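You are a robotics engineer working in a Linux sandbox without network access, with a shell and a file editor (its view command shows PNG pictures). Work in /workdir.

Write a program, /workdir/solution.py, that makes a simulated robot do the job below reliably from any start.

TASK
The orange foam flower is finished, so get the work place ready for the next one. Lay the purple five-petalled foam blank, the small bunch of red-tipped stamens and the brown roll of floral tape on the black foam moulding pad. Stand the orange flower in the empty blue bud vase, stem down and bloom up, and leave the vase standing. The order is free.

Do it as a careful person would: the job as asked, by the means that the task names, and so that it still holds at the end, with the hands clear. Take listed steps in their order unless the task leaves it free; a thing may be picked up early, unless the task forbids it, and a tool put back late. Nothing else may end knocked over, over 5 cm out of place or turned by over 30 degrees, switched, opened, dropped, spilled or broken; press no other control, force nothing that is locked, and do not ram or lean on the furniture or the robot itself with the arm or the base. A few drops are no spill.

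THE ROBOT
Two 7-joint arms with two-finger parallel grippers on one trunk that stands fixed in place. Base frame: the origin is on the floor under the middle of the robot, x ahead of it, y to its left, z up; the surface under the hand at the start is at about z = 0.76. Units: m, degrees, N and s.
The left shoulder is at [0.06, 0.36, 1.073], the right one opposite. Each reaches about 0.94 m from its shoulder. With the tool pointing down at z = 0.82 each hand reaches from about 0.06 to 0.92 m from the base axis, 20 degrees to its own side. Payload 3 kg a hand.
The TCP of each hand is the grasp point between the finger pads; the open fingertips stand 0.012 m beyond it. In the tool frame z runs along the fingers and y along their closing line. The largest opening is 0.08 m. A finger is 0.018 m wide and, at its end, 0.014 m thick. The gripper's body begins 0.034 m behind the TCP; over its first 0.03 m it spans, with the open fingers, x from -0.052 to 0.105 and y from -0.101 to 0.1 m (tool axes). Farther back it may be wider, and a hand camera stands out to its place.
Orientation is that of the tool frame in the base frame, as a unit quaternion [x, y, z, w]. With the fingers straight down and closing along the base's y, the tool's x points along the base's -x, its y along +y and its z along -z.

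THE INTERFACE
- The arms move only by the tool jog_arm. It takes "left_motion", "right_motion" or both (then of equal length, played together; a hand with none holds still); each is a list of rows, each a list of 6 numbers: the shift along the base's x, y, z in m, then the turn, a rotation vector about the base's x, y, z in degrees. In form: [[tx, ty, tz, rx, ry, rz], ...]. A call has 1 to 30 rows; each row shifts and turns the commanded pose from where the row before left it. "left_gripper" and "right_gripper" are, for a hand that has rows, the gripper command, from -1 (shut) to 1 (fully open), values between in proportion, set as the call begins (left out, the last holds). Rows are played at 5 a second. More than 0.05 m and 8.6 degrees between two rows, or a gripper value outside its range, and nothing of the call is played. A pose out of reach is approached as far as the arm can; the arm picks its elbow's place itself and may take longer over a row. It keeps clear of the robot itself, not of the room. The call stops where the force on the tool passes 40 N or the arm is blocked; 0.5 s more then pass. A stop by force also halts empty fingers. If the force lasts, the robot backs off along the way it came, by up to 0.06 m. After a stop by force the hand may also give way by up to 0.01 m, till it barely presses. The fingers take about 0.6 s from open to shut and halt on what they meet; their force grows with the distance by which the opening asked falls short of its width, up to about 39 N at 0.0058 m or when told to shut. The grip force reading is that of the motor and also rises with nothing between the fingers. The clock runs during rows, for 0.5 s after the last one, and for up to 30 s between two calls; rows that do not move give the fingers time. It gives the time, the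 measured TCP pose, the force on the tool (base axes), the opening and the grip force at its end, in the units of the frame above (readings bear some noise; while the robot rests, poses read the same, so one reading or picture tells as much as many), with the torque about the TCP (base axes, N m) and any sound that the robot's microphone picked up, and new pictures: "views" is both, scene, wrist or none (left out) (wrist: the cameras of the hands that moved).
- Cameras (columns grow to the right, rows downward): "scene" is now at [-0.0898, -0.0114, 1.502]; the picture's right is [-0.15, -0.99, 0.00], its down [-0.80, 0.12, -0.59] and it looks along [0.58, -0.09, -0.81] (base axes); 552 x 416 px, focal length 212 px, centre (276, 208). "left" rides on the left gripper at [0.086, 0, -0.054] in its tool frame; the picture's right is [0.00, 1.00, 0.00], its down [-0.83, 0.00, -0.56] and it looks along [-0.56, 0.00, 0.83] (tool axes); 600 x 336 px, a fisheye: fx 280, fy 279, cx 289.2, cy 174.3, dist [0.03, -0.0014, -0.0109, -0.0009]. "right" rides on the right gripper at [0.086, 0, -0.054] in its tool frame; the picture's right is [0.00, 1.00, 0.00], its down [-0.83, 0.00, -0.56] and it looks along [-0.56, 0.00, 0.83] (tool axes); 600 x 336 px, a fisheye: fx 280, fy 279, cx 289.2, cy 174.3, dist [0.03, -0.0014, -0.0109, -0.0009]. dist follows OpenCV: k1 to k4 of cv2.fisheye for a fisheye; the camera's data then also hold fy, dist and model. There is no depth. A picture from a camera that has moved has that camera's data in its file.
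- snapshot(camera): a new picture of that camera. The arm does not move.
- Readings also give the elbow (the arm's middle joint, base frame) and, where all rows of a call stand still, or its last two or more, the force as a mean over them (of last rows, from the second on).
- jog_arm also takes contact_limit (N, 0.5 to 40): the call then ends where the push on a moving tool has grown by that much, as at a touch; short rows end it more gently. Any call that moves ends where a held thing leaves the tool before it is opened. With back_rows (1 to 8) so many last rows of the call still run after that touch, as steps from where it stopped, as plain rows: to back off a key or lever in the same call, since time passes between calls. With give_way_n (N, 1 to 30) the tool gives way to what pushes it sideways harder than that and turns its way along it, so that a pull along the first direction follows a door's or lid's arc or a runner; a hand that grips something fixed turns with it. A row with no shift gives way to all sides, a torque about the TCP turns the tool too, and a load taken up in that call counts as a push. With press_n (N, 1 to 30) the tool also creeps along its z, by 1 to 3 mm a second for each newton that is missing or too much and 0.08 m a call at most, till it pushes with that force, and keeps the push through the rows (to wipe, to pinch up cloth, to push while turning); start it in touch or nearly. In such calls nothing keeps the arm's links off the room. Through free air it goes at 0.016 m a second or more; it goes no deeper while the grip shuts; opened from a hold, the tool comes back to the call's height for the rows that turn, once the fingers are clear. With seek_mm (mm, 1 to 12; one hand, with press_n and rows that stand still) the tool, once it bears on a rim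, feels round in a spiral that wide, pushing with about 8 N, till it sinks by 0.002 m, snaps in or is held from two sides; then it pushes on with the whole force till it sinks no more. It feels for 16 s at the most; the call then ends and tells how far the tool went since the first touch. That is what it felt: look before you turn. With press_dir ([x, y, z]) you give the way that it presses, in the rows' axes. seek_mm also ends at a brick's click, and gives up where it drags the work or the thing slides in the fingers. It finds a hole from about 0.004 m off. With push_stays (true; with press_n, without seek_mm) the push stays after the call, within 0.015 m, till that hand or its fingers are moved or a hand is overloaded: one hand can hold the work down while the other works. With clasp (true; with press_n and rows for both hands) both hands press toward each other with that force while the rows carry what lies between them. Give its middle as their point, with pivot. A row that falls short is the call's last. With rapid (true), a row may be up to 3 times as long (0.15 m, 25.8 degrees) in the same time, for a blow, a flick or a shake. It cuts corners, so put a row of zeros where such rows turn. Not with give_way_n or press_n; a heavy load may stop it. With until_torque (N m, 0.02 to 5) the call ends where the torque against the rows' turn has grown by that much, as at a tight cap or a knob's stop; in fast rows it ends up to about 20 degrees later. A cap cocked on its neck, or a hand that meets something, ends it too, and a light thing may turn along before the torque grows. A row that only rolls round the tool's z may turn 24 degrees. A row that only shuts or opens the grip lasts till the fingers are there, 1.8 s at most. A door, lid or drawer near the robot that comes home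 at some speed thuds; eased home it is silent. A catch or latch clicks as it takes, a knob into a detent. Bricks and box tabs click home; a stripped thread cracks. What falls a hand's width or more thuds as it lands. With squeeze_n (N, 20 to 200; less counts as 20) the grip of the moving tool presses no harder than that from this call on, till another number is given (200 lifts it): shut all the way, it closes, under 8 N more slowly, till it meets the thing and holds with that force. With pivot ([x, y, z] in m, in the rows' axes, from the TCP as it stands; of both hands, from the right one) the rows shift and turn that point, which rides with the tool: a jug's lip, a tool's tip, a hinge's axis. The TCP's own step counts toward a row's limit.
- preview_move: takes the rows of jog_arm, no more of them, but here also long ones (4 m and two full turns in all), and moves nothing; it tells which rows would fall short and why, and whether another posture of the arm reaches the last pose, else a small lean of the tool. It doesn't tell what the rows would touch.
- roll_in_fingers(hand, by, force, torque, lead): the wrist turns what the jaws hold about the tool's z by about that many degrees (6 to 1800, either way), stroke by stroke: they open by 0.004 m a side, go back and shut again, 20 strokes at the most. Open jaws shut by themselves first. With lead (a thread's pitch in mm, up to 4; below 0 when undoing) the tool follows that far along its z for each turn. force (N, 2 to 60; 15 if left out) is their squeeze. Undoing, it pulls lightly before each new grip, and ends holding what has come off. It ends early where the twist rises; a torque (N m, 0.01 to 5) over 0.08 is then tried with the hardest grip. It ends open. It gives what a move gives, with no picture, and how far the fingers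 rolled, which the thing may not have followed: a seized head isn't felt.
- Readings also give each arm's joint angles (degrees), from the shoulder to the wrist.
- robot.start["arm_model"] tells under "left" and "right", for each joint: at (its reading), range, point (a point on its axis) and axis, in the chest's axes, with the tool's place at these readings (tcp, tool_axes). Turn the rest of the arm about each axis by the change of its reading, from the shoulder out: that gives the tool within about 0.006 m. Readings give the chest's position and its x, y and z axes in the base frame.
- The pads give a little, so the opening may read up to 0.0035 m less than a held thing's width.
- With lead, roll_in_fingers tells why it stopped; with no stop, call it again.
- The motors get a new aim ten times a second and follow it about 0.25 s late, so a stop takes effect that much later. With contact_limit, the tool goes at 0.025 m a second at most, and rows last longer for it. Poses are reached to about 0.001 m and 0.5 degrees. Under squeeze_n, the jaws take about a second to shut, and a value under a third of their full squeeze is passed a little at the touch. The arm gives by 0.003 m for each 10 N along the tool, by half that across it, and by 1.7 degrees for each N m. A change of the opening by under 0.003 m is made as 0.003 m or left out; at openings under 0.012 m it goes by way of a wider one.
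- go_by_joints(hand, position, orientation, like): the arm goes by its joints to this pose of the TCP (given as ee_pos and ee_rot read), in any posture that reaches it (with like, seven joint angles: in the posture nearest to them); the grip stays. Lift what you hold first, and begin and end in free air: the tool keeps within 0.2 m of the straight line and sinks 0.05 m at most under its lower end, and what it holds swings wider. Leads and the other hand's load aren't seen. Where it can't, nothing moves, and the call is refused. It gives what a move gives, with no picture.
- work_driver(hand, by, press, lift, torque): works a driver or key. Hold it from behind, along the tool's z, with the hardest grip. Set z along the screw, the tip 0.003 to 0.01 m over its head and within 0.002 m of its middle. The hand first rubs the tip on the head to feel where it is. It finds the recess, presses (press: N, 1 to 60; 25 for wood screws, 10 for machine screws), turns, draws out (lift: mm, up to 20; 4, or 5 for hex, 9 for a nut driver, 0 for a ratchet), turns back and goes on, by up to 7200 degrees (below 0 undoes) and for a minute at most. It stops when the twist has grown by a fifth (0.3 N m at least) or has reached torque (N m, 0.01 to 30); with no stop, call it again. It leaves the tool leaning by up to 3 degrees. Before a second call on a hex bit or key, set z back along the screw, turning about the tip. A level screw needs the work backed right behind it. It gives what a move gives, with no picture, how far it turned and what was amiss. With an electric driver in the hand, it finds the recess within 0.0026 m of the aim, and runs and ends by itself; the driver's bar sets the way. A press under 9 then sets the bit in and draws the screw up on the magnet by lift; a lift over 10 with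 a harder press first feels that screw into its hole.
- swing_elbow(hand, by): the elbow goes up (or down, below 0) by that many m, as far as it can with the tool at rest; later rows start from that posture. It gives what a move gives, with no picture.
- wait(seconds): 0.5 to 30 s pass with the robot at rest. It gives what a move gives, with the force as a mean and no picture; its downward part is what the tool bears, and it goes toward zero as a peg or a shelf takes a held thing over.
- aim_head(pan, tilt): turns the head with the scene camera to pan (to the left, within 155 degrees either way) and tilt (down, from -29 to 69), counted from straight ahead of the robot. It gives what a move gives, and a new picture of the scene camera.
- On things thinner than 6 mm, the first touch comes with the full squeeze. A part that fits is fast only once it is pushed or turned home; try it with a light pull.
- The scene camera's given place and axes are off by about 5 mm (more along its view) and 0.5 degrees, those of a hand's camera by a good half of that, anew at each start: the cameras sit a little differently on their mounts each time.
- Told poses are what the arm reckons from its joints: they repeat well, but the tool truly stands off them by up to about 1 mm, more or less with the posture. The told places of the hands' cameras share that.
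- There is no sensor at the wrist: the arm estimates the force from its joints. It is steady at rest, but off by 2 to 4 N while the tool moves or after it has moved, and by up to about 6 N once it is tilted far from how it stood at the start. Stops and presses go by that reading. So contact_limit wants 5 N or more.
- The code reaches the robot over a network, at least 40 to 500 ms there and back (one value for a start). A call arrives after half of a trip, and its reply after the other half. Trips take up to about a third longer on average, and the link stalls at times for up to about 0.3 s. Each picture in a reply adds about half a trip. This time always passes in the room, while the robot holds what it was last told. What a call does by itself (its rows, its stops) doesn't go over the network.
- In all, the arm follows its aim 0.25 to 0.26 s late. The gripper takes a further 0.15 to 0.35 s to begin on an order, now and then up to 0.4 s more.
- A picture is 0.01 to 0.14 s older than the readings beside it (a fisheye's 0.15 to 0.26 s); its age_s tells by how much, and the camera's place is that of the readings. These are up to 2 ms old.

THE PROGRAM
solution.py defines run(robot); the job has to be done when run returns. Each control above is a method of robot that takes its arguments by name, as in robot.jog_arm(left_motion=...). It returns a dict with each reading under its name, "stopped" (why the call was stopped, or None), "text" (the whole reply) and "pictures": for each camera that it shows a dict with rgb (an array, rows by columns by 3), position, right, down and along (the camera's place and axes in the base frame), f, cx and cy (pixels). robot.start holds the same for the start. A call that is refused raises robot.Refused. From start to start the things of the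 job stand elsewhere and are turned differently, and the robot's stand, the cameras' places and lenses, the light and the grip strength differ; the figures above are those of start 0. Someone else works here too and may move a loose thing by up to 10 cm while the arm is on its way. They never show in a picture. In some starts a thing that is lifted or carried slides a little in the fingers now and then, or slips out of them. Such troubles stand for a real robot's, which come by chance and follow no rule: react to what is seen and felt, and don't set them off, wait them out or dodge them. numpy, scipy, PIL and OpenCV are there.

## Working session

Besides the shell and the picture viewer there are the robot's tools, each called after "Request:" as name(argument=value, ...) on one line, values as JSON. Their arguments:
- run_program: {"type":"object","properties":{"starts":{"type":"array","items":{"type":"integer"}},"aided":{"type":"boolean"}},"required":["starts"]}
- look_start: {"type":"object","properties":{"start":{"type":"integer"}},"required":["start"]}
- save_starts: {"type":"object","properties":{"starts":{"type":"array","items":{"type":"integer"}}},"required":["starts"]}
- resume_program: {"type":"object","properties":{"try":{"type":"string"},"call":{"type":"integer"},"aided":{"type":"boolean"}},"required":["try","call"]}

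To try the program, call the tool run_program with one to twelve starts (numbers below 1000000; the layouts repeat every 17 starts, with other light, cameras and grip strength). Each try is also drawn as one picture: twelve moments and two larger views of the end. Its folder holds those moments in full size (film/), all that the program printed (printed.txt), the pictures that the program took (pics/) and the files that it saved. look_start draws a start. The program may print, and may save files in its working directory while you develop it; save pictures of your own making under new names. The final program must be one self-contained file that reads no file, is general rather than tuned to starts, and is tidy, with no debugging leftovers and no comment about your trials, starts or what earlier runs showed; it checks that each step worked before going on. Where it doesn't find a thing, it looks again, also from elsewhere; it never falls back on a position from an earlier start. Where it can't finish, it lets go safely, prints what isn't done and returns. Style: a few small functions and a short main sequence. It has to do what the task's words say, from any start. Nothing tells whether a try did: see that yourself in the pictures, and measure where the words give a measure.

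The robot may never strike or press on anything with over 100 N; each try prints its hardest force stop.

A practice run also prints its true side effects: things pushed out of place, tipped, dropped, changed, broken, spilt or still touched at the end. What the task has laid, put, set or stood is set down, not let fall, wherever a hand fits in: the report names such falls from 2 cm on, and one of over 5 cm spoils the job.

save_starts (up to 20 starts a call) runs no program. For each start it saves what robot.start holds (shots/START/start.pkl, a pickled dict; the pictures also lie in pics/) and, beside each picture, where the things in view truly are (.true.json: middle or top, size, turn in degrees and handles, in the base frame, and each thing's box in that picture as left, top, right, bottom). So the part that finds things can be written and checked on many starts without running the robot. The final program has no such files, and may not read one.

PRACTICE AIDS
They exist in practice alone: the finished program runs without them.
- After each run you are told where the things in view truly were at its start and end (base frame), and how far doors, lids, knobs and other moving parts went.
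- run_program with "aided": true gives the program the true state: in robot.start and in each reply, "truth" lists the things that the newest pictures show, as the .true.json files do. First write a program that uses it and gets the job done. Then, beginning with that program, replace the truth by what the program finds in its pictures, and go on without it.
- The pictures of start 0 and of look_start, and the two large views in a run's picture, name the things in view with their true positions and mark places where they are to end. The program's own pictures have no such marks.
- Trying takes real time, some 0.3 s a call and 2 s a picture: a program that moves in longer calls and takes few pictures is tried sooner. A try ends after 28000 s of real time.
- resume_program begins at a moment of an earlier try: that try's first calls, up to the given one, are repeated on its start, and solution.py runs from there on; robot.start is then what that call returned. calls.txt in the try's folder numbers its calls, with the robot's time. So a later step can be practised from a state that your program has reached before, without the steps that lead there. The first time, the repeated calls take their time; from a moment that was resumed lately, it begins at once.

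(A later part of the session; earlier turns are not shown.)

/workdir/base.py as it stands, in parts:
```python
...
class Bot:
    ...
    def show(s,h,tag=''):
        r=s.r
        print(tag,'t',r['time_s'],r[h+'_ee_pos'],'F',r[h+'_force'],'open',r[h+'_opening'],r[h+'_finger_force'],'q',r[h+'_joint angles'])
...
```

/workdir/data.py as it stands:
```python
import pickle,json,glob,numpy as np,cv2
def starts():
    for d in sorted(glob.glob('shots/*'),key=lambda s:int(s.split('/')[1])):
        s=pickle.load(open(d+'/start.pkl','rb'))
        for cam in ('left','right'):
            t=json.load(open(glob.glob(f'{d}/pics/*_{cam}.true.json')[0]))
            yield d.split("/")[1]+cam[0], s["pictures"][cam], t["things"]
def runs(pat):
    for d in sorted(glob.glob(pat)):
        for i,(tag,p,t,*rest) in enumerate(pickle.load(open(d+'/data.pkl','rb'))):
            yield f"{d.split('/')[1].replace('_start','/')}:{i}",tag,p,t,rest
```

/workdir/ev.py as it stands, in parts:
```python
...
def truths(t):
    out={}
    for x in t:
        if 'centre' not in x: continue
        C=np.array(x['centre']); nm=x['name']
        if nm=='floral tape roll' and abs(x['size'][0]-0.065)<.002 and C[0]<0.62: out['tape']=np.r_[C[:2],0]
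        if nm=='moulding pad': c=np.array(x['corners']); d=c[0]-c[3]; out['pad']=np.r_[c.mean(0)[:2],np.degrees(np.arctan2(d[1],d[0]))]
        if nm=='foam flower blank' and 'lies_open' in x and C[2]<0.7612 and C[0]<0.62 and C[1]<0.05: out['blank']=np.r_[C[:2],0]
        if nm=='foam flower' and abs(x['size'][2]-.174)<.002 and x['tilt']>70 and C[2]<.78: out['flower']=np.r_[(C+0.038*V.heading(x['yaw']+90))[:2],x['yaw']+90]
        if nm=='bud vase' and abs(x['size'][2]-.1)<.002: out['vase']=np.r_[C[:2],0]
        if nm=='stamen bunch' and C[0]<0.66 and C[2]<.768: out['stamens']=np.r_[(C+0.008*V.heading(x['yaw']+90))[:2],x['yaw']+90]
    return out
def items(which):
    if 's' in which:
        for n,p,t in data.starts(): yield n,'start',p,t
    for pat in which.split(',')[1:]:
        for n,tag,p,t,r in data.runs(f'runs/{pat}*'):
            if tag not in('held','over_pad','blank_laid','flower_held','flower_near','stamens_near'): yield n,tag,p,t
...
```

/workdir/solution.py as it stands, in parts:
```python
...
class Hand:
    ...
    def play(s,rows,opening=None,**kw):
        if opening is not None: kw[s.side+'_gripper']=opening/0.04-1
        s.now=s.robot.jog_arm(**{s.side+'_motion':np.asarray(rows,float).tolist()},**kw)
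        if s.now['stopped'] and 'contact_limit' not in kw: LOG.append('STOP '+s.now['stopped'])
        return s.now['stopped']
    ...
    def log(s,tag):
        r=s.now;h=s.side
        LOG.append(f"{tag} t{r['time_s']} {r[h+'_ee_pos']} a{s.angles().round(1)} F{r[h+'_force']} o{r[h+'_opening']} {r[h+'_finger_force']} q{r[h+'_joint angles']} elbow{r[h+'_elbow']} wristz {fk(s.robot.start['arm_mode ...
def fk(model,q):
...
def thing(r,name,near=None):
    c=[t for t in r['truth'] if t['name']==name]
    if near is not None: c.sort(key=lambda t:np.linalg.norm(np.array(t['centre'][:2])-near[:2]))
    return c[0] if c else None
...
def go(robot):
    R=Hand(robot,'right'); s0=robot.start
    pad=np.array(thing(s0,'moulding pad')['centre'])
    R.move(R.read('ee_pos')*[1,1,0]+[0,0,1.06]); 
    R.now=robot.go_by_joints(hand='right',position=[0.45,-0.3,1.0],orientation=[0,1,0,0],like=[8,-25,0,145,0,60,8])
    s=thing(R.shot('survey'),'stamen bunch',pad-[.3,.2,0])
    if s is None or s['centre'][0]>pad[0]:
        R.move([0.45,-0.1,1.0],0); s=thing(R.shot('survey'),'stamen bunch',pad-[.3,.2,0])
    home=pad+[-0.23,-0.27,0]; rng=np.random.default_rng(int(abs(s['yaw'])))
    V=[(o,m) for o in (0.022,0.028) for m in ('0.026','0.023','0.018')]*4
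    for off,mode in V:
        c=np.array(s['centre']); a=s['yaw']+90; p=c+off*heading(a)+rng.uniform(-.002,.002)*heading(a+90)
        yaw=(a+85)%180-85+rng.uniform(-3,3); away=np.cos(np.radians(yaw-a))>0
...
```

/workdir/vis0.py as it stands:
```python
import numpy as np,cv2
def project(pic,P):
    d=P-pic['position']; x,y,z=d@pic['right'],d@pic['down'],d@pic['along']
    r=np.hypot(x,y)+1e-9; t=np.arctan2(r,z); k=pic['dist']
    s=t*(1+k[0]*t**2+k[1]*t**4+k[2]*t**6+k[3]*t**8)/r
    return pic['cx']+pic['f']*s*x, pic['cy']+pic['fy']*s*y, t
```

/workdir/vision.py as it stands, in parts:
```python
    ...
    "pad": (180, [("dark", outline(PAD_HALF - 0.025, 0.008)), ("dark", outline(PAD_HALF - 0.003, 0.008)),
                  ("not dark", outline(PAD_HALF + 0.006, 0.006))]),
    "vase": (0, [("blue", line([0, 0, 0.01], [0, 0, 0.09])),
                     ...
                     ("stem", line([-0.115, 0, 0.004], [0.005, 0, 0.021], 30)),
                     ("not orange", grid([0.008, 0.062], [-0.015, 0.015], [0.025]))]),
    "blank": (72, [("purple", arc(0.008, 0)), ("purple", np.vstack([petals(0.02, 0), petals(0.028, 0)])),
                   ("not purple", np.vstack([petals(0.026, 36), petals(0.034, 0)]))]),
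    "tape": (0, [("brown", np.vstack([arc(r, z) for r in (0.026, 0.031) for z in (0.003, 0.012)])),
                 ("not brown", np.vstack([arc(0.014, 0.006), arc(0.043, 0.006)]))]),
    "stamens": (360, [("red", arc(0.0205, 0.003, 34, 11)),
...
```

```bash
cd /workdir; cat > main.py <<'EOF'
"""Lays the purple blank, the stamens and the brown tape on the moulding pad and stands the orange flower in the vase.

Things are found by projecting small point models of them into the pictures of the hand cameras.
A pose on the table is (x, y, yaw). Units are metres, degrees and newtons, in the base frame.
"""
from collections import namedtuple

import cv2
import numpy as np
from scipy.ndimage import map_coordinates
from scipy.spatial.transform import Rotation

TABLE = 0.76
PAD_TOP = TABLE + 0.008
PAD_HALF = np.array([0.0665, 0.097])
VASE_MOUTH = TABLE + 0.102
STEM = 0.125  # from the flower's grip point to the end of its stem
CARRY = TABLE + 0.05
HIGH = TABLE + 0.29  # the fingertips clear everything on the table
UP = np.array([0.0, 0.0, 1.0])
CAMERA_ON_TOOL = [0.086, 0, -0.054]
RIGHT_SHOULDER = np.array([0.06, -0.36])
EASY_POSTURE = [0, -25, 0, 145, 0, 60, 0]
TRIES = 6

# The jaws' opening to go in with, to close to, the least that shows a hold, and to let go with.
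Jaws = namedtuple("Jaws", "wide shut holding loose")
JAWS = {
    "purple blank": Jaws(0.018, 0, 0.0006, 0.028),
    "stamens": Jaws(0.043, 0.022, 0.0243, 0.036),
    "tape roll": Jaws(0.03, 0, 0.004, 0.018),
    "flower": Jaws(0.04, 0, 0.0004, 0.07),
}
# Each thing's preferred spot in the pad's frame, the radius it needs there, and the grip point from that spot.
SPOTS = {
    "purple blank": ([-0.031, -0.018, 0], 0.03, [0, 0, 0]),
    "stamens": ([0, -0.072, 0], 0.017, [0, 0, 0]),
    "tape roll": ([0.029, -0.004, 0], 0.032, [0, -0.029, 0]),
}


class Failure(Exception):
    """A step did not work."""


# Geometry

def heading(degrees):
    angle = np.radians(degrees)
    return np.stack([np.cos(angle), np.sin(angle), 0 * angle], -1)


def attitude(yaw, pitch):
    """The fingers point down, swung by pitch toward the heading yaw; the camera is behind them."""
    return Rotation.from_euler("ZY", [yaw, 180 - pitch], degrees=True)


def at(place, z):
    return np.array([place[0], place[1], z])


def grid(*axes):
    return np.stack(np.meshgrid(*axes, indexing="ij"), -1).reshape(-1, len(axes))


def arcs(radii, heights, angles=np.arange(0, 360, 20)):
    radius, z, angle = grid(radii, heights, angles).T
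    return radius[:, None] * heading(angle) + z[:, None] * UP


def outline(half, z):
    corners = np.c_[half * [[1, 1], [1, -1], [-1, -1], [-1, 1], [1, 1]], [z] * 5]
    return np.linspace(corners[:-1], corners[1:], 12).reshape(-1, 3)


def placed(points, poses, z):
    """The points of a model at each of the poses, as an array of poses by points by 3."""
    poses, points = np.atleast_2d(poses)[:, None], np.atleast_2d(points)
    turned = points[:, :1] * heading(poses[..., 2]) + points[:, 1:2] * heading(poses[..., 2] + 90)
    return poses * [1, 1, 0] + turned + (points[:, 2:] + z) * UP


# Seeing

# The turn after which a thing looks the same, the least score that counts, and the cue that its points show.
Model = namedtuple("Model", "period least parts")
PETALS = np.arange(0, 360, 72)
VASE_WALL = np.vstack([arcs([r], [z]) for r, z in ((.018, .006), (.02, .025), (.017, .055), (.013, .085), (.012, .1))])
MODELS = {
    "pad": Model(180, 0.8, [
        ("dark", outline(PAD_HALF - 0.012, 0.008)),
        ("dark", outline(PAD_HALF - 0.003, 0.008)),
        ("not dark", outline(PAD_HALF + 0.005, 0.006))]),
    "vase": Model(0, 0.65, [
        ("blue", arcs([0.005], [0.02, 0.05, 0.08], PETALS)),
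        ("blue", VASE_WALL)]),
    "flower": Model(360, 0.7, [
        ("orange", grid([0.024, 0.03, 0.036], np.linspace(-0.018, 0.018, 5), [0.027, 0.04])),
        ("stem", np.linspace([-0.12, 0, 0.003], [0, 0, 0.02], 30)),
        ("not orange", grid([0.002, 0.056], [-0.015, 0.015], [0.025]))]),
    "standing flower": Model(360, 0.65, [
        ("orange", arcs([0.006, 0.014], [0.172], PETALS) + [0.028, 0, 0]),
        ("blue", VASE_WALL)]),
    "purple blank": Model(72, 0.7, [
        ("purple", arcs([0.008], [0])),
        ("purple", arcs([0.02, 0.028], [0], np.r_[PETALS - 3, PETALS + 3])),
        ("not purple", np.vstack([arcs([0.026], [0], PETALS + 36), arcs([0.034], [0], PETALS)]))]),
    "tape roll": Model(0, 0.7, [
        ("brown", arcs([0.026, 0.031], [0.003, 0.012])),
        ("not brown", arcs([0.014, 0.043], [0.006]))]),
    "stamens": Model(360, 0.6, [
        ("red", arcs([0.0205], [0.003], np.linspace(-34, 34, 11))),
        ("pale", arcs([0.004, 0.008, 0.012], [0.003], np.linspace(-22, 22, 5))),
        ("wire", np.linspace([-0.03, 0, 0.001], [-0.001, 0, 0.002], 15)),
        ("not red", arcs([0.029], [0.003], np.linspace(-34, 34, 7))),
        ("not pale", grid([-0.012, -0.006, 0], [-0.009, 0.009], [0]))]),
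}


def sample(picture, image, points, outside=0.0):
    """The image's values where the fisheye camera sees these points."""
    x, y, z = ((points - picture["position"]) @ picture[axis] for axis in ("right", "down", "along"))
    radius = np.hypot(x, y) + 1e-9
    angle = np.minimum(np.arctan2(radius, z), 1.3)
    scale = angle * np.polyval([*picture["dist"][::-1], 1], angle ** 2) / radius
    pixels = [picture["cy"] + picture["fy"] * scale * y, picture["cx"] + picture["f"] * scale * x]
    return map_coordinates(image, pixels, order=1, cval=outside)


def ramp(value, low, high):
    return np.clip((value - low) / (high - low), 0, 1)


def with_cues(picture):
    """Adds maps, from 0 to 1, of colours and thin dark lines. All is judged against the table cloth's colour."""
    log = np.log(cv2.GaussianBlur(picture["rgb"].astype(np.float32), (0, 0), 0.6) + 8)
    planes = log[..., 0] - log[..., 1], log[..., 2] - log[..., 1], log[..., 1]
    cloth = grid(np.arange(0.38, 0.8, 0.01), np.arange(-0.25, 0.25, 0.01) + picture["position"][1], [TABLE])
    red, blue, light = (plane - np.nanmedian(sample(picture, plane, cloth, np.nan)) for plane in planes)
    thin, thick = (cv2.morphologyEx(light, cv2.MORPH_BLACKHAT, np.ones((n, n))) for n in (5, 11))
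    cues = {
        "purple": ramp(blue, 0.08, 0.22) * ramp(blue + red, -0.02, 0.08) * ramp(blue - red, 0.05, 0.15),
        "blue": ramp(blue - red, 0.1, 0.25) * ramp(blue + red, 0.1, 0.02) * ramp(blue, -0.03, 0.04),
        "orange": ramp(blue, -0.2, -0.45) * ramp(red, 0.06, 0.18),
        "brown": ramp(blue, -0.08, -0.2) * ramp(light, -0.2, -0.45) * ramp(red, -0.12, -0.04),
        "red": ramp(red, 0.04, 0.35),
        "pale": ramp(red, -0.02, -0.14) * ramp(light, -0.9, -0.6),
        "dark": ramp(light, -0.45, -0.95),
        "stem": ramp(thick, 0.1, 0.7),
        "wire": np.maximum(ramp(thin, 0.01, 0.2), ramp(light, -0.7, -1.0)),
    }
    return {**picture, **cues, **{"not " + name: 1 - cue for name, cue in cues.items()}}


def agreement(pictures, parts):
    """From 0 to 1: how well all the parts show their cues in all the pictures."""
    means = [sample(picture, picture[cue], points).mean(-1) for cue, points in parts for picture in pictures]
    return np.prod(means, 0) ** (1 / len(means))


def climb(score, candidates, steps):
    """The best of the candidates, refined on ever finer grids, and its score."""
    best = candidates[np.argmax(score(candidates))]
    for shrink in (1, 0.5, 0.25, 0.12):
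        candidates = best + shrink * grid(*[np.linspace(-step, step, 5 if step else 1) for step in steps])
        scores = score(candidates)
        best = candidates[scores >= scores.max() - 1e-3].mean(0)
    return best, scores.max()


def best_match(pictures, name, centre, reach, z):
    """Tries the whole model, turned every way, at the spots where its first part fits best."""
    period, _, parts = MODELS[name]
    step = 0.008 if name == "pad" else 0.003
    cue, points = parts[0]
    middle = points.mean(0) * [1, 1, 0]
    spots = grid(*[np.arange(-reach, reach, step) + c for c in centre[:2]], [0])
    fits = agreement(pictures, [(cue, placed((points - middle) * [0.6, 0.6, 1] if period == 360 else points, spots, z))])
    yaws = np.arange(0, period or 1, 3) - period / 2
    poses = spots[np.argsort(-fits)[:150], None] - middle[0] * heading(yaws) + yaws[:, None] * UP
    return climb(lambda tried: agreement(pictures, [(c, placed(p, tried, z)) for c, p in parts]),
                 poses.reshape(-1, 3), [1.4 * step, 1.4 * step, 5 if period else 0])


def locate(pictures, name, centre, reach, z=TABLE):
    """The pose of the thing within reach of the centre, resting at height z, or None."""
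    pose, score = best_match(pictures, name, centre, reach, z)
    return pose if score >= MODELS[name].least else None


def stem_end(pictures, grip):
    """Where the stem that hangs from the grip point ends."""
    shares = np.linspace(0.4, 0.92, 24)[:, None]
    ends = grip + grid(np.arange(-0.05, 0.05, 0.002), np.arange(-0.02, 0.02, 0.002), [-STEM])[:, [1, 0, 2]] * 1
    end, score = climb(lambda tried: agreement(pictures, [("stem", grip + shares * (tried[:, None] - grip))]),
                       ends, [0.003, 0.003, 0])
    return end if score >= 0.4 else None


def on_pad(picture, name, pad):
    pose = locate([picture], name, pad, 0.11, PAD_TOP)
    if pose is None:
        return False
    return np.all(np.abs(heading(pad[2] + np.array([0, 90]))[:, :2] @ (pose - pad)[:2]) < PAD_HALF - 0.018)


def free_spot(picture, name, pad):
    """The bare spot on the pad that lies nearest to the thing's preferred one."""
    preferred, radius, _ = SPOTS[name]
    shifts = grid(np.arange(-0.06, 0.061, 0.003), np.arange(-0.045, 0.016, 0.003), [0])
    spots = placed(shifts + preferred, pad, 0)[0]
    bare = agreement([picture], [("dark", placed(arcs(radius * np.array([0.4, 0.8, 1.1]), [0]), spots, PAD_TOP))])
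    return spots[np.argmax(bare - 4 * np.linalg.norm(shifts, axis=1))] + pad[2] * UP


# Moving

class Hand:
    def __init__(self, robot, side):
        self.robot, self.side, self.reply = robot, side, robot.start
        self.held, self.trail = None, []

    def read(self, key):
        return np.array(self.reply[f"{self.side}_{key}"])

    @property
    def position(self):
        return self.read("ee_pos")

    def angles(self):
        _, across, along = Rotation.from_quat(self.read("ee_rot")).as_matrix().T
        yaw = (np.degrees(np.arctan2(-across[0], across[1])) + 135) % 360 - 135
        return np.array([yaw, np.degrees(np.arctan2(along @ heading(yaw), -along[2]))])

    def look(self):
        return with_cues(self.robot.snapshot(camera=self.side)["pictures"][self.side])

    def play(self, rows, opening=None, **options):
        """Plays the rows and tells why they were stopped, if they were."""
        if opening is not None:
            options[self.side + "_gripper"] = opening / 0.04 - 1
        self.reply = self.robot.jog_arm(**{self.side + "_motion": np.asarray(rows).tolist()}, **options)
        return self.reply["stopped"]

    def stay(self, rows, opening=None, **options):
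        return self.play(np.zeros((rows, 6)), opening, **options)

    def head_for(self, position, angles=None, step=0.04, **options):
        """Goes straight toward the position and the yaw and pitch; tells why it was stopped, if it was."""
        start, shift = self.angles(), position - self.position
        end = start if angles is None else np.array(angles)
        count = int(max(np.linalg.norm(shift) / step, np.linalg.norm(end - start) / 7)) + 1
        turns = [attitude(*between) for between in np.linspace(start, end, count + 1)]
        turns[0] = Rotation.from_quat(self.read("ee_rot"))
        rows = [np.r_[shift / count, (b * a.inv()).as_rotvec(degrees=True)] for a, b in zip(turns, turns[1:])]
        for first in range(0, count, 30):
            if stopped := self.play(rows[first:first + 30], **options):
                return stopped
        return None

    def move(self, position, angles=None, **options):
        """Like head_for, but it has to arrive, and with what it holds."""
        self.trail.append((self.position, self.angles()))
        stopped = self.head_for(position, angles, **options)
        if stopped or np.linalg.norm(self.position - position) > 0.008:
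            raise Failure(stopped or f"the {self.side} hand cannot reach {position.round(2)}")
        if self.held and not self.holds():
            raise Failure("it is not between the fingers")

    def touch(self, z):
        """Lowers the hand till it meets what is expected at this height."""
        self.head_for(at(self.position, z + 0.006), contact_limit=7)
        for _ in range(2):
            self.head_for(at(self.position, z - 0.006), step=0.003, contact_limit=5)
            if self.position[2] < z + 0.0012:
                return
        if self.position[2] > z + 0.004:
            raise Failure("something is in the fingers' way")

    def grip(self, name, **options):
        self.stay(5, JAWS[name].shut, **options)
        self.held, self.trail = name, []

    def holds(self):
        return self.read("opening") >= JAWS[self.held].holding and self.read("finger_force") > 5

    def let_go(self):
        self.stay(4, JAWS[self.held].loose)
        self.held = None

    def put_back(self):
        """Takes what the hand still holds back the way it came, and lets go there."""
        if self.held:
            for position, angles in reversed(self.trail):
                if self.holds():
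                    self.head_for(position, angles, contact_limit=10)
            self.let_go()

    def park(self):
        """Rises, withdraws to its own side and brings the arm into an easy posture."""
        home = np.array([0.42, 0.45 if self.side == "left" else -0.4, HIGH])
        self.head_for(at(self.position, HIGH))
        self.head_for(home, (0, 0), opening=0.08)
        try:
            self.reply = self.robot.go_by_joints(
                hand=self.side, position=home.tolist(), orientation=[0, 1, 0, 0], like=EASY_POSTURE)
        except self.robot.Refused as why:
            print(f"The {self.side} arm keeps its posture: {why}")


# The job

def view_pad(hand):
    """Finds the pad and looks at it from close by: its pose and that picture."""
    for view in grid([0.58, 0.7], [-0.08, -0.3, 0.12]):
        hand.head_for(at(view, HIGH), (0, 0))
        pad = locate([hand.look()], "pad", view + [0.15, 0], 0.22)
        if pad is not None:
            hand.head_for(at(pad, HIGH - 0.02) - [0.05, 0, 0], (0, 0))
            picture = hand.look()
            pad = locate([picture], "pad", pad, 0.12)
        if pad is not None:
            return pad, picture
    raise Failure("the pad is nowhere to be seen")


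def grip_pose(name, pose):
    """Where, and with which yaw, the hand takes the thing."""
    if name == "flower":
        return at(pose, (pose[2] + 135) % 360 - 135)
    if name == "stamens":  # across the tips of the fan, from either end
        return at(pose + 0.019 * heading(pose[2]), (pose[2] + 60) % 180 - 60)
    return at(pose + SPOTS[name][2], 0)


def hover_over(hand, name, pose):
    """Looks from close above, following the thing if it was moved: the grip pose, or None if it isn't there."""
    for _ in range(3):
        grip = grip_pose(name, pose)
        hand.move(at(grip, TABLE + (0.18 if name == "flower" else 0.11)), (grip[2], 0), opening=JAWS[name].wide)
        pose = locate([hand.look()], name, pose, 0.13)
        if pose is None:
            return None
        if np.linalg.norm((grip_pose(name, pose) - grip)[:2]) < 0.02:
            return grip_pose(name, pose)
    return None


def find(hand, name, pad):
    """Searches the table, from the front of the pad outward, and ends over the thing: its grip pose."""
    sideways = [0.15, 0.35, -0.05] if hand.side == "left" else [-0.08, -0.33, 0.12]
    for view in grid([-0.26, -0.1], sideways) + pad[:2]:
        hand.head_for(at(hand.position, max(hand.position[2], HIGH - 0.03)))
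        hand.head_for(at(view, HIGH - 0.03), (0, -12), opening=0.08)
        pose = locate([hand.look()], name, view, 0.2)
        if pose is not None and pose[0] < pad[0] + 0.07:
            grip = grip_pose(name, pose)
            hand.move(at(grip, hand.position[2]), (grip[2], 0))
            if (grip := hover_over(hand, name, pose)) is not None:
                return grip
    raise Failure("it is nowhere to be seen")


def lay_on_pad(hand, name, pad, picture):
    """Takes the thing with the fingertips on the table, carries it low and lets go just short of pressing the pad."""
    target = placed(SPOTS[name][2], free_spot(picture, name, pad), 0)[0, 0]
    lean = np.clip((np.linalg.norm(target[:2] - RIGHT_SHOULDER) - 0.78) * 280, 0, 14)
    fingertips = 0.012 * np.cos(np.radians(lean)) + 0.009 * np.sin(np.radians(lean))
    grip = find(hand, name, pad)
    hand.move(at(grip, CARRY), (grip[2], lean))
    hand.touch(TABLE + fingertips + (0.001 if name == "purple blank" else 0))
    if name == "purple blank":  # too thin to take by its edge: pinch up a fold
        hand.stay(2, press_n=6)
        hand.grip(name, press_n=6)
    else:
        hand.grip(name)
    hand.move(at(grip, CARRY), step=0.02)
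    hand.move(at(target, CARRY) - [0.15, 0, 0], (pad[2], lean))
    hand.move(at(target, CARRY))
    hand.move(at(target, PAD_TOP + fingertips + 0.01), step=0.02)
    hand.head_for(at(target, PAD_TOP + fingertips + 0.002), step=0.003, contact_limit=7)
    hand.let_go()
    hand.move(at(target, CARRY + 0.02), step=0.02)


def side_views(hand, vase):
    """Two pictures of the vase and the space above it, from different sides."""
    pictures = []
    for yaw in (75, 30):
        camera = at(vase, VASE_MOUTH + 0.215) - 0.28 * heading(yaw)
        hand.move(camera - attitude(yaw, 25).apply(CAMERA_ON_TOOL), (yaw, 25))
        pictures.append(hand.look())
    return pictures


def aim_stem(hand, watcher, vase):
    """Moves the held flower till the other hand's camera shows its stem upright over the vase's mouth."""
    for _ in range(5):
        pictures = side_views(watcher, vase)
        vase, end = locate(pictures, "vase", vase, 0.13), stem_end(pictures, hand.position)
        if vase is None or end is None:
            break
        yaw, pitch = hand.angles()
        ahead = (end - hand.position) @ heading(yaw)
        miss = at(vase - end, 0)
        if np.linalg.norm(miss) < 0.003 and abs(ahead) < 0.012:
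            hand.move(hand.position + miss)
            return
        if np.linalg.norm(miss) > 0.03:
            watcher.move(watcher.position - 0.1 * heading(30))
        swing = ahead if abs(ahead) > 0.008 else 0
        hand.move(hand.position + miss + swing * heading(yaw), (yaw, pitch - np.degrees(np.arctan2(swing, STEM))))
    raise Failure("its stem could not be lined up with the vase")


def stand_flower(hand, watcher, pad, picture):
    """Takes the flower by its stem, turns it upright and lowers it into the vase till it stands on the bottom."""
    vase = locate([picture], "vase", pad + [0, 0.15, 0], 0.22)
    if vase is None:
        vase = locate(side_views(watcher, pad + [0, 0.15, 0]), "vase", pad + [0, 0.15, 0], 0.25)
    if vase is None:
        raise Failure("the vase is nowhere to be seen")
    watcher.park()
    grip = find(hand, "flower", pad)
    hand.move(at(grip, TABLE + 0.07), (grip[2], 0))
    hand.head_for(at(grip, TABLE + 0.021), contact_limit=7)
    hand.grip("flower")
    hand.move(at(grip, TABLE + 0.06) - [0.03, 0, 0], step=0.02)
    upright, hover = (-80, 82), VASE_MOUTH + STEM + 0.035
    hand.move(at(grip, TABLE + 0.17) + [-0.03, 0.03, 0], (-40, 40))
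    hand.move(at(grip, hover) + [0, 0.06, 0], upright)
    hand.move(at(vase, hover))
    watcher.move(np.array([0.45, -0.25, HIGH + 0.03]), (30, 25))
    aim_stem(hand, watcher, vase)
    hand.trail.append((hand.position, hand.angles()))
    hand.head_for(at(hand.position, TABLE + STEM - 0.025), contact_limit=6)
    if hand.position[2] > TABLE + STEM + 0.035:
        raise Failure("its stem does not go into the vase")
    hand.let_go()
    hand.move(hand.position + attitude(*hand.angles()).apply([0, 0, -0.08]), step=0.02)


def unfinished(pad, picture):
    missing = [name for name in SPOTS if not on_pad(picture, name, pad)]
    if locate([picture], "standing flower", pad + [0, 0.15, 0], 0.22) is None:
        missing.append("flower")
    return missing


def run(robot):
    left, right = Hand(robot, "left"), Hand(robot, "right")
    tries = dict.fromkeys(JAWS, 0)
    missing = list(JAWS)
    try:
        while True:
            right.park()
            left.park()
            pad, picture = view_pad(right)
            missing = unfinished(pad, picture)
            name = min(missing, key=lambda thing: tries[thing] // 2, default=None)
            if name is None or tries[name] == TRIES:
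                break
            tries[name] += 1
            try:
                if name == "flower":
                    stand_flower(left, right, pad, picture)
                else:
                    lay_on_pad(right, name, pad, picture)
            except (Failure, robot.Refused) as why:
                print(f"{name}: {why}")
                right.put_back()
                left.put_back()
    except Failure as why:
        print(why)
    right.park()
    print("Not done: " + ", ".join(missing) if missing else "All done.")
EOF
cat > hook.py <<'EOF'

# ---- development hook
import pickle as _pk, inspect as _insp
_PICS,_LOG=[],[]
def _look(self):
    r=self.robot.snapshot(camera=self.side); p=r["pictures"][self.side]
    _PICS.append((_insp.stack()[1].function,p,r.get("truth"),self.position,self.read("ee_rot"))); _LOG.append(f"PIC {len(_PICS)-1} {_PICS[-1][0]}")
    return with_cues(p)
Hand.look=_look
_bm=best_match
def best_match(pictures,name,centre,reach,z):
    q,s=_bm(pictures,name,centre,reach,z); _LOG.append(f"   {name} {q.round(4).tolist()} {s:.2f}"); return q,s
_se=stem_end
def stem_end(pictures,grip):
    e=_se(pictures,grip); _LOG.append(f"   stem_end {None if e is None else (e-grip).round(4)} grip {grip}"); return e
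_play=Hand.play
def _p(self,rows,opening=None,**o):
    st=_play(self,rows,opening,**o); r=self.reply; h=self.side
    _LOG.append(f"{r['time_s']:.0f} {h[0]} {'/'.join(f.function for f in _insp.stack()[1:4][::-1])} {r[h+'_ee_pos']} a{self.angles().round(0)} F{r[h+'_force']} o{r[h+'_opening']} {r[h+'_finger_force']} q{np.round(r[h+'_joint angles']).astype(int).tolist()} {'STOP '+st[:110] if st else ''} {r.get('sound') or ''}")
    return st
Hand.play=_p
_run=run
def run(robot):
    try: _run(robot)
    finally:
        _pk.dump(_PICS,open('data.pkl','wb')); open('log.txt','w').write('\n'.join(_LOG)+'\n')
EOF
cat main.py hook.py > solution.py; python3 - <<'EOF'
import data,main as M,numpy as np,time
np.set_printoptions(precision=4,suppress=True)
for run in ('7','15','2'):
    obs=[]
    for n,tag,p,t,r in data.runs('runs/006_start'+run):
        c=M.with_cues(p)
        if tag=='obs': obs.append(c); T=t
        if tag=='pad':
            t0=time.time(); pad=M.locate([c],'pad',(0.75,-0.05),0.2)
            print(n,pad,[(k,round(M.best_match([c],k,pad,0.11,M.PAD_TOP)[1],2)) for k in M.SPOTS],M.best_match([c],'standing flower',pad+[0,.15,0],0.22,.76),M.unfinished(pad,c),round(time.time()-t0,1))
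    print([((M.free_spot(c,k,pad)-pad)[:2]) for k in M.SPOTS])
    v=np.array([x for x in T if x['name']=='blue bud vase'][0]['top']); f=[x for x in T if x['name']=='foam flower'][0]
    g=v+[0,0,0.094+0.165]+M.attitude(-80,82).apply([0,0,-0.002])
    print('vase',v,M.best_match(obs,'vase',v,0.13,.76),'end',M.stem_end(obs,g),f)
EOF
```

```text
006/7:10 [ 0.8041 -0.1046  5.0125] [('purple blank', np.float32(0.0)), ('stamens', np.float32(0.35)), ('tape roll', np.float32(0.43))] (array([   0.8272,    0.081 , -136.3024]), np.float32(0.907482)) ['purple blank', 'stamens', 'tape roll'] 1.1
006/7:15 [ 0.8046 -0.1039  5.525 ] [('purple blank', np.float32(0.0)), ('stamens', np.float32(0.34)), ('tape roll', np.float32(0.44))] (array([   0.8267,    0.0799, -136.3068]), np.float32(0.9215093)) ['purple blank', 'stamens', 'tape roll'] 0.9
006/7:20 [ 0.8042 -0.1059  5.05  ] [('purple blank', np.float32(1.0)), ('stamens', np.float32(0.33)), ('tape roll', np.float32(0.43))] (array([   0.8269,    0.0801, -138.7992]), np.float32(0.9242131)) ['stamens', 'tape roll'] 0.9
006/7:24 [  0.7554  -0.0554 -19.0393] [('purple blank', np.float32(0.99)), ('stamens', np.float32(0.39)), ('tape roll', np.float32(0.89))] (array([   0.8268,    0.0803, -135.7336]), np.float32(0.90999)) ['stamens', 'tape roll'] 0.9
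[array([ 0.014 , -0.0207]), array([-0.0235, -0.0681]), array([ 0.027 , -0.0199])]
vase [0.827 0.078 0.768] (array([0.8276, 0.0764, 0.    ]), np.float32(0.9200258)) end [0.8279 0.0781 0.9023] {'name': 'foam flower', 'centre': [0.825, 0.078, 0.988], 'size': [0.054, 0.048, 0.174], 'yaw': -159.0, 'tilt': 1, 'foot_top_z': [0.901, 1.076]}
006/15:10 [ 0.6578 -0.1022  4.975 ] [('purple blank', np.float32(0.02)), ('stamens', np.float32(0.35)), ('tape roll', np.float32(0.48))] (array([   0.6134,    0.0609, -155.9338]), np.float32(0.91798645)) ['purple blank', 'stamens', 'tape roll'] 1.0
006/15:15 [ 0.6571 -0.1027  5.1054] [('purple blank', np.float32(0.01)), ('stamens', np.float32(0.98)), ('tape roll', np.float32(0.47))] (array([   0.613 ,    0.06  , -136.6256]), np.float32(0.93722)) ['purple blank', 'stamens', 'tape roll'] 1.0
006/15:20 [ 0.6585 -0.1018  5.15  ] [('purple blank', np.float32(0.99)), ('stamens', np.float32(0.65)), ('tape roll', np.float32(0.49))] (array([   0.6134,    0.0599, -153.    ]), np.float32(0.9470232)) ['stamens', 'tape roll'] 1.0
006/15:24 [ 0.6509 -0.0889  8.6937] [('purple blank', np.float32(1.0)), ('stamens', np.float32(0.46)), ('tape roll', np.float32(0.94))] (array([   0.6131,    0.0601, -138.4865]), np.float32(0.94819677)) ['stamens'] 1.0
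[array([ 0.0207, -0.0029]), array([ 0.0109, -0.0712]), array([0.0288, 0.0034])]
vase [0.613 0.055 0.768] (array([0.6142, 0.0578, 0.    ]), np.float32(0.9475668)) end None {'name': 'foam flower', 'centre': [0.613, 0.053, 0.988], 'size': [0.054, 0.048, 0.174], 'yaw': -150.0, 'tilt': 0, 'foot_top_z': [0.901, 1.075]}
006/2:10 [0.7058 0.0474 5.6875] [('purple blank', np.float32(0.0)), ('stamens', np.float32(0.46)), ('tape roll', np.float32(0.55))] (array([   0.7133,    0.2904, -152.2438]), np.float32(0.843703)) ['purple blank', 'stamens', 'tape roll'] 1.0
006/2:15 [0.7041 0.0462 5.7833] [('purple blank', np.float32(0.0)), ('stamens', np.float32(0.97)), ('tape roll', np.float32(0.57))] (array([   0.71 ,    0.285, -148.425]), np.float32(0.86461604)) ['purple blank', 'tape roll'] 1.0
006/2:20 [0.7034 0.0439 5.675 ] [('purple blank', np.float32(0.9)), ('stamens', np.float32(0.97)), ('tape roll', np.float32(0.53))] (array([   0.7095,    0.2798, -150.025 ]), np.float32(0.8529387)) ['tape roll'] 1.0
006/2:24 [0.7033 0.0463 5.575 ] [('purple blank', np.float32(0.79)), ('stamens', np.float32(0.95)), ('tape roll', np.float32(0.92))] (array([   0.7099,    0.2836, -151.7098]), np.float32(0.8666387)) [] 1.0
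[array([ 0.0279, -0.0184]), array([ 0.024, -0.061]), array([ 0.0293, -0.0012])]
vase [0.709 0.28  0.768] (array([0.7118, 0.2847, 0.    ]), np.float32(0.89376515)) end [0.7121 0.2861 0.9023] {'name': 'foam flower', 'centre': [0.708, 0.28, 0.988], 'size': [0.054, 0.048, 0.174], 'yaw': -151.0, 'tilt': 1, 'foot_top_z': [0.901, 1.076]}
```

```bash
cd /workdir; cat > ev.py <<'EOF'
import data,numpy as np,cv2,time,sys
import main as M
from vis0 import project
np.set_printoptions(precision=2,suppress=True,linewidth=200)
def truths(t):
    out={}
    for x in t or []:
        if 'centre' not in x: continue
        C=np.array(x['centre']); nm=x['name']
        if nm=='floral tape roll' and abs(x['size'][0]-0.065)<.002 and C[0]<0.7 and C[2]<0.768: out['tape roll']=np.r_[C[:2],0]
        if nm=='moulding pad': c=np.array(x['corners']); d=c[0]-c[3]; out['pad']=np.r_[c.mean(0)[:2],np.degrees(np.arctan2(d[1],d[0]))]
        if nm=='foam flower blank' and 'lies_open' in x and C[2]<0.7612 and C[0]<0.72 and C[1]<0.05: out['purple blank']=np.r_[C[:2],0]
        if nm=='foam flower' and abs(x['size'][2]-.174)<.002 and x['tilt']>70 and C[2]<.78: out['flower']=np.r_[(C+0.038*M.heading(x['yaw']+90))[:2],x['yaw']+90]
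        if nm=='bud vase' and abs(x['size'][2]-.1)<.002: out['vase']=np.r_[C[:2],0]
        if nm=='stamen bunch' and C[0]<0.7 and C[2]<.766: out['stamens']=np.r_[(C+0.008*M.heading(x['yaw']+90))[:2],x['yaw']+90]
    return out
def items(which):
    if which.startswith('s'):
        for n,p,t in data.starts(): yield n,'start',p,t
    for pat in which.split(',')[1:]:
        for n,tag,p,t,r in data.runs(f'runs/{pat}*'):
            if tag not in('held','over_pad','blank_laid','flower_held','flower_near','stamens_near'): yield n,tag,p,t
if __name__=='__main__':
  res={}
  for n,tag,p,t in items(sys.argv[1]):
    p=M.with_cues(p); T=truths(t)
    for name in sys.argv[2].split(','):
        name={'blank':'purple blank','tape':'tape roll'}.get(name,name)
        cx=p['position'][0]+0.1 if name not in('pad','vase') else 0.75
        t0=time.time(); q,s=M.best_match([p],name,(cx,p['position'][1]),0.22,0.76); dt=time.time()-t0
        vis=False
        if name in T:
            pts=np.vstack([M.placed(x,T[name][None],0.76)[0] for _,x in M.MODELS[name].parts]); u,v,_=project(p,pts)
            vis=(np.hypot(u-290,v-174)<270).all() and v.min()>0 and v.max()<240 and abs(T[name][1]-p['position'][1])<0.2 and abs(T[name][0]-cx)<0.2
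            e=(q-T[name])*[1000,1000,1]; sp=M.MODELS[name].period or 1; e[2]=(e[2]+sp/2)%sp-sp/2
        ok=name in T and np.hypot(*e[:2])<15
        res.setdefault(name,[]).append((n,tag,vis,ok,float(s),e if name in T else None,q,dt))
  for name,r in res.items():
    g=[x for x in r if x[2] and x[3]]; E=np.array([x[5] for x in g]); S=np.array([x[4] for x in g])
    print(name,'n',len(g),'score min/p10/med',np.percentile(S,[0,10,50]),'err mean',E.mean(0),'sd',E.std(0),'max',abs(E).max(0),'t %.2f'%np.mean([x[7] for x in r]))
    print('  low:',[(x[0],x[1],round(x[4],2)) for x in sorted(g,key=lambda x:x[4])[:3]],' missed:',[(x[0],x[1],round(x[4],2)) for x in r if x[2] and not x[3]][:8])
    print('  false:',[(x[0],x[1],round(x[4],2),x[6].round(2).tolist()) for x in sorted([x for x in r if not x[3]],key=lambda x:-x[4])[:5]])
EOF
python3 ev.py s,006 flower,tape,stamens; python3 - <<'EOF'
import data,main as M,numpy as np,time
for run in ('7','15','2'):
    obs=[]
    for n,tag,p,t,r in data.runs('runs/006_start'+run):
        if tag=='obs': obs.append(M.with_cues(p)); T=t
    v=np.array([x for x in T if x['name']=='blue bud vase'][0]['top']); grip=v+[0,0,0.094+0.165]+M.attitude(-80,82).apply([0,0,-0.002])
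    shares = np.linspace(0.4, 0.92, 24)[:, None]
    ends = grip + M.grid(np.arange(-0.02, 0.02, 0.002), np.arange(-0.05, 0.05, 0.002), [-M.STEM])
    sc=lambda tried,obs=obs: M.agreement(obs, [("stem", grip + shares * (tried[:, None] - grip))])
    e,s=M.climb(sc,ends,[.003,.003,0]); far=ends[np.linalg.norm(ends-e,axis=1)>0.01]
    print(run,(e-grip).round(4),s,[sc(e[None],[o]) for o in obs],sc(far).max())
EOF
```

```text
flower n 18 score min/p10/med [0.85 0.86 0.88] err mean [-1.38  0.01 -0.62] sd [2.55 2.58 0.23] max [7.54 5.37 1.25] t 0.20
  low: [('6l', 'start', 0.85), ('15l', 'start', 0.85), ('12l', 'start', 0.86)]  missed: []
  false: [('006/7:1', 'vase', 0.64, [0.99, 0.25, -178.1]), ('16l', 'start', 0.61, [0.78, 0.29, -2.97]), ('006/2:11', 'stamens', 0.6, [0.58, -0.4, 95.28]), ('006/2:16', 'blank', 0.49, [0.6, -0.31, 99.01]), ('006/2:21', 'tape', 0.48, [0.58, -0.3, 106.28])]
tape roll n 11 score min/p10/med [0.85 0.87 0.92] err mean [-2.02  0.2   0.  ] sd [1.75 2.28 0.  ] max [4.95 4.75 0.  ] t 0.18
  low: [('006/7:8', 'survey_right', 0.85), ('006/7:9', 'survey_right', 0.87), ('006/2:21', 'tape', 0.89)]  missed: []
  false: [('006/15:24', 'pad', 0.94, [0.69, -0.11, 0.0]), ('006/2:24', 'pad', 0.93, [0.69, 0.03, 0.0]), ('006/7:24', 'pad', 0.91, [0.84, -0.11, 0.0]), ('0r', 'start', 0.62, [0.7, -0.41, 0.0]), ('006/2:1', 'vase', 0.57, [0.81, 0.07, 0.0])]
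stamens n 15 score min/p10/med [0.73 0.75 0.81] err mean [ -1.43  -0.69 -21.48] sd [ 2.45  4.79 61.03] max [  5.99  12.06 178.16] t 0.14
  low: [('006/7:8', 'survey_right', 0.73), ('006/15:24', 'pad', 0.75), ('006/2:11', 'stamens', 0.75)]  missed: [('006/15:2', 'flower', 0.66)]
  false: [('006/2:15', 'pad', 0.98, [0.71, -0.02, -161.37]), ('006/2:20', 'pad', 0.97, [0.71, -0.02, -161.42]), ('006/15:15', 'pad', 0.97, [0.7, -0.18, -15.24]), ('006/2:24', 'pad', 0.95, [0.71, -0.02, -156.22]), ('006/15:1', 'vase', 0.76, [0.53, 0.07, 1.39])]
7 [ 0.0013 -0.0018 -0.125 ] 0.49597484 [array([0.5648508], dtype=float32), array([0.43549737], dtype=float32)] 0.28288022
15 [ 0.0029 -0.0029 -0.125 ] 0.25101638 [array([0.5478897], dtype=float32), array([0.11503939], dtype=float32)] 0.18498667
2 [ 0.0034  0.0042 -0.125 ] 0.5400864 [array([0.6185089], dtype=float32), array([0.47160733], dtype=float32)] 0.28772298
```

```bash
cd /workdir; python3 - <<'EOF'
import data,main as M,numpy as np,cv2,ev
ims=[]
for run in ('7','15','2'):
    for n,tag,p,t,r in data.runs('runs/006_start'+run):
        if tag=='obs':
            c=M.with_cues(p); a=p['rgb'][::-1,::-1,::-1][:200,230:390]; b=cv2.cvtColor((c['stem']*255).astype('u1'),cv2.COLOR_GRAY2BGR)[::-1,::-1][:200,230:390]
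            ims.append(cv2.resize(np.vstack([a,b]),None,fx=1.5,fy=1.5))
cv2.imwrite('v/a.png',np.hstack(ims))
for n,tag,p,t in ev.items('s,006'):
    T=ev.truths(t)
    if 'stamens' in T:
        q,s=M.best_match([M.with_cues(p)],'stamens',T['stamens'],0.03,0.76); e=(q-T['stamens'])*[1000,1000,1]; e[2]=(e[2]+180)%360-180
        if abs(e[2])>8 or s<0.72: print(n,tag,round(float(s),2),e.round(1),(T['stamens'][:2]-p['position'][:2]).round(2))
EOF
```

```text
0l start 0.0 [ -10.9  -30.  -161. ] [ 0.1  -0.69]
0r start 0.0 [  40.1  -12.  -161. ] [-0.05 -0.16]
2l start 0.0 [-10.9 -30.  -29. ] [ 0.02 -0.72]
2r start 0.5 [2.5 2.2 6.4] [-0.03 -0.24]
3l start 0.0 [ -10.9  -30.  -109. ] [ 0.11 -0.61]
4l start 0.65 [-3.3 -0.6  3.5] [-0.03 -0.42]
4r start 0.0 [-10.9 -30.   60. ] [-0.14  0.1 ]
5l start 0.0 [-10.9 -30.  -35. ] [ 0.13 -0.71]
6l start 0.0 [-10.9 -30.  -32. ] [ 0.1  -0.67]
8r start 0.0 [46.1 27.  17. ] [-0.03 -0.01]
10l start 0.0 [-10.9 -30.  -38. ] [ 0.06 -0.6 ]
10r start 0.71 [-1.2 -1.6  5.4] [ 0.   -0.12]
11l start 0.56 [-5.1  8.4  5.9] [ 0.08 -0.58]
12l start 0.0 [-10.9 -30.    9. ] [ 0.13 -0.66]
13l start 0.0 [-10.9 -30.  129. ] [-0.08 -0.58]
14l start 0.71 [-6.7 -7.3  1.6] [ 0.06 -0.41]
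15l start 0.69 [3.1 4.5 0.5] [ 0.03 -0.34]
15r start 0.0 [ -10.9  -30.  -112. ] [-0.09  0.23]
16l start 0.0 [-10.9 -30.  157. ] [-0.2  -0.42]
16r start 0.0 [-10.9 -30.  157. ] [-0.14 -0.03]
006/15:5 obs 0.0 [ -10.9  -30.  -112. ] [-0.12  0.1 ]
006/15:6 obs 0.0 [ -10.9  -30.  -112. ] [ 0.05 -0.03]
006/15:7 standing 0.0 [ -10.9  -30.  -112. ] [ 0.05 -0.03]
006/15:10 pad 0.0 [ -10.9  -30.  -112. ] [-0.12 -0.01]
006/15:20 pad 0.79 [  -6.   -12.1 -176.1] [ 0.15 -0.04]
006/15:21 tape 0.22 [ -30.6  -11.3 -162.4] [0.41 0.05]
006/15:24 pad 0.75 [  -5.7  -11.1 -178. ] [ 0.15 -0.04]
006/2:0 survey_left 0.65 [0.2 2.3 3.2] [ 0.04 -0.5 ]
006/2:1 vase 0.0 [-10.9 -30.  -29. ] [-0.08 -0.63]
006/2:2 flower 0.0 [-10.9 -30.  -29. ] [ 0.03 -0.57]
006/2:8 survey_right 0.61 [0.2 2.7 2.6] [ 0.12 -0.23]
006/2:10 pad 0.0 [-10.9 -30.  -29. ] [-0.14 -0.4 ]
006/7:1 vase 0.0 [-10.9 -30.   14. ] [-0.13 -0.23]
006/7:5 obs 0.0 [-10.9 -30.   14. ] [-0.23  0.04]
006/7:9 survey_right 0.67 [-0.6  1.4  1.4] [0.19 0.25]
006/7:10 pad 0.0 [-10.9 -30.   14. ] [-0.17 -0.05]
006/7:15 pad 0.0 [-10.9 -30.   25. ] [-0.15  0.01]
006/7:16 blank 0.46 [ -0.9   0.1 -15.6] [0.01 0.06]
006/7:20 pad 0.0 [-10.9 -30.   25. ] [-0.15  0.01]
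006/7:24 pad 0.0 [-10.9 -30.   25. ] [-0.15  0.01]
```

View /workdir/v/a.png

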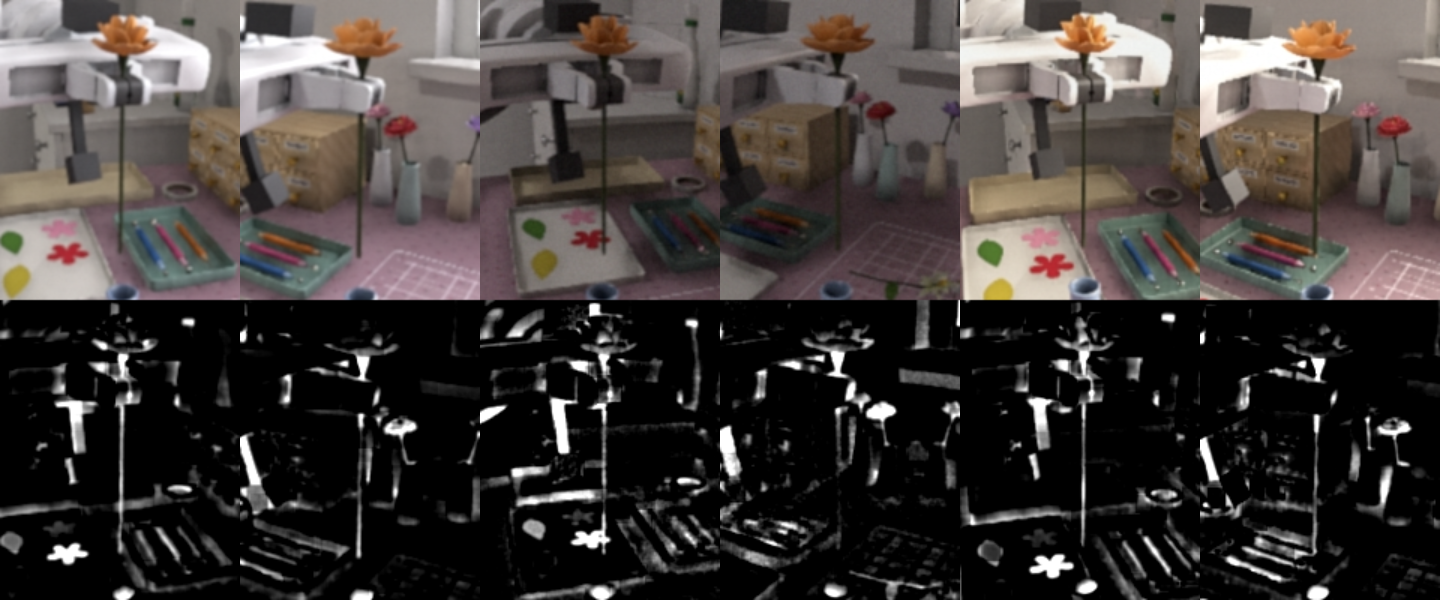

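```bash
cd /workdir; python3 - <<'EOF'
s=open('main.py').read()
s=s.replace('''    thin, thick = (cv2.morphologyEx(light, cv2.MORPH_BLACKHAT, np.ones((n, n))) for n in (5, 11))''','''    thin, thick = (cv2.morphologyEx(light + (red + blue) / 2, cv2.MORPH_BLACKHAT, np.ones((n, n))) for n in (5, 11))''')
s=s.replace('''"red": ramp(red, 0.04, 0.35),''','''"red": ramp(red, 0.04, 0.3) * ramp(blue, -0.32, -0.2),''')
s=s.replace('''"pale": ramp(red, -0.02, -0.14) * ramp(light, -0.9, -0.6),''','''"pale": ramp(red, -0.02, -0.12) * ramp(blue, -0.3, -0.2) * ramp(light, -0.9, -0.6),''')
s=s.replace('''"stem": ramp(thick, 0.1, 0.7),''','''"stem": ramp(thick, 0.06, 0.6),''')
s=s.replace("grid(np.arange(-0.05, 0.05, 0.002), np.arange(-0.02, 0.02, 0.002), [-STEM])[:, [1, 0, 2]] * 1","grid(np.arange(-0.02, 0.02, 0.002), np.arange(-0.06, 0.06, 0.002), [-STEM])")
s=s.replace("return end if score >= 0.4 else None","return end if score >= 0.35 else None")
open('main.py','w').write(s)
EOF
python3 ev.py s,006 flower,stamens; python3 - <<'EOF'
import data,main as M,numpy as np,time
for run in ('7','15','2'):
    obs=[]
    for n,tag,p,t,r in data.runs('runs/006_start'+run):
        if tag=='obs': obs.append(M.with_cues(p)); T=t
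    v=np.array([x for x in T if x['name']=='blue bud vase'][0]['top']); grip=v+[0,0,0.094+0.165]+M.attitude(-80,82).apply([0,0,-0.002])
    shares = np.linspace(0.4, 0.92, 24)[:, None]
    ends = grip + M.grid(np.arange(-0.02, 0.02, 0.002), np.arange(-0.05, 0.05, 0.002), [-M.STEM])
    sc=lambda tried,obs=obs: M.agreement(obs, [("stem", grip + shares * (tried[:, None] - grip))])
    e,s=M.climb(sc,ends,[.003,.003,0]); far=ends[np.linalg.norm(ends-e,axis=1)>0.01]
    print(run,(e-grip).round(4),s,[sc(e[None],[o]) for o in obs],sc(far).max())
EOF
cat main.py hook.py > solution.py
```

```text
flower n 18 score min/p10/med [0.91 0.94 0.95] err mean [-1.04 -0.06 -0.58] sd [2.17 2.63 0.3 ] max [4.67 5.27 1.45] t 0.19
  low: [('12l', 'start', 0.91), ('0l', 'start', 0.94), ('6l', 'start', 0.94)]  missed: []
  false: [('006/7:1', 'vase', 0.66, [0.99, 0.25, -177.73]), ('006/2:11', 'stamens', 0.61, [0.58, -0.4, 95.2]), ('006/2:8', 'survey_right', 0.54, [0.63, -0.35, 103.91]), ('006/2:16', 'blank', 0.5, [0.6, -0.31, 99.86]), ('006/2:21', 'tape', 0.5, [0.59, -0.3, 107.54])]
stamens n 16 score min/p10/med [0.77 0.78 0.85] err mean [ -1.31  -0.6  -20.15] sd [ 2.46  4.68 59.37] max [  6.02  12.12 177.99] t 0.14
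  low: [('006/2:11', 'stamens', 0.77), ('006/7:8', 'survey_right', 0.78), ('006/15:24', 'pad', 0.79)]  missed: []
  false: [('006/2:20', 'pad', 0.99, [0.71, -0.02, -162.11]), ('006/2:15', 'pad', 0.99, [0.71, -0.02, -161.62]), ('006/2:24', 'pad', 0.98, [0.71, -0.02, -161.11]), ('006/15:15', 'pad', 0.98, [0.7, -0.18, 4.77]), ('13l', 'start', 0.69, [0.84, 0.26, 118.93])]
7 [ 0.0013 -0.002  -0.125 ] 0.7699697 [array([0.82132035], dtype=float32), array([0.7220133], dtype=float32)] 0.3601002
15 [ 0.0036 -0.0017 -0.125 ] 0.62326866 [array([0.8167789], dtype=float32), array([0.47605655], dtype=float32)] 0.38276958
2 [ 0.0033  0.004  -0.125 ] 0.8476734 [array([0.8682774], dtype=float32), array([0.82755834], dtype=float32)] 0.43111724
```

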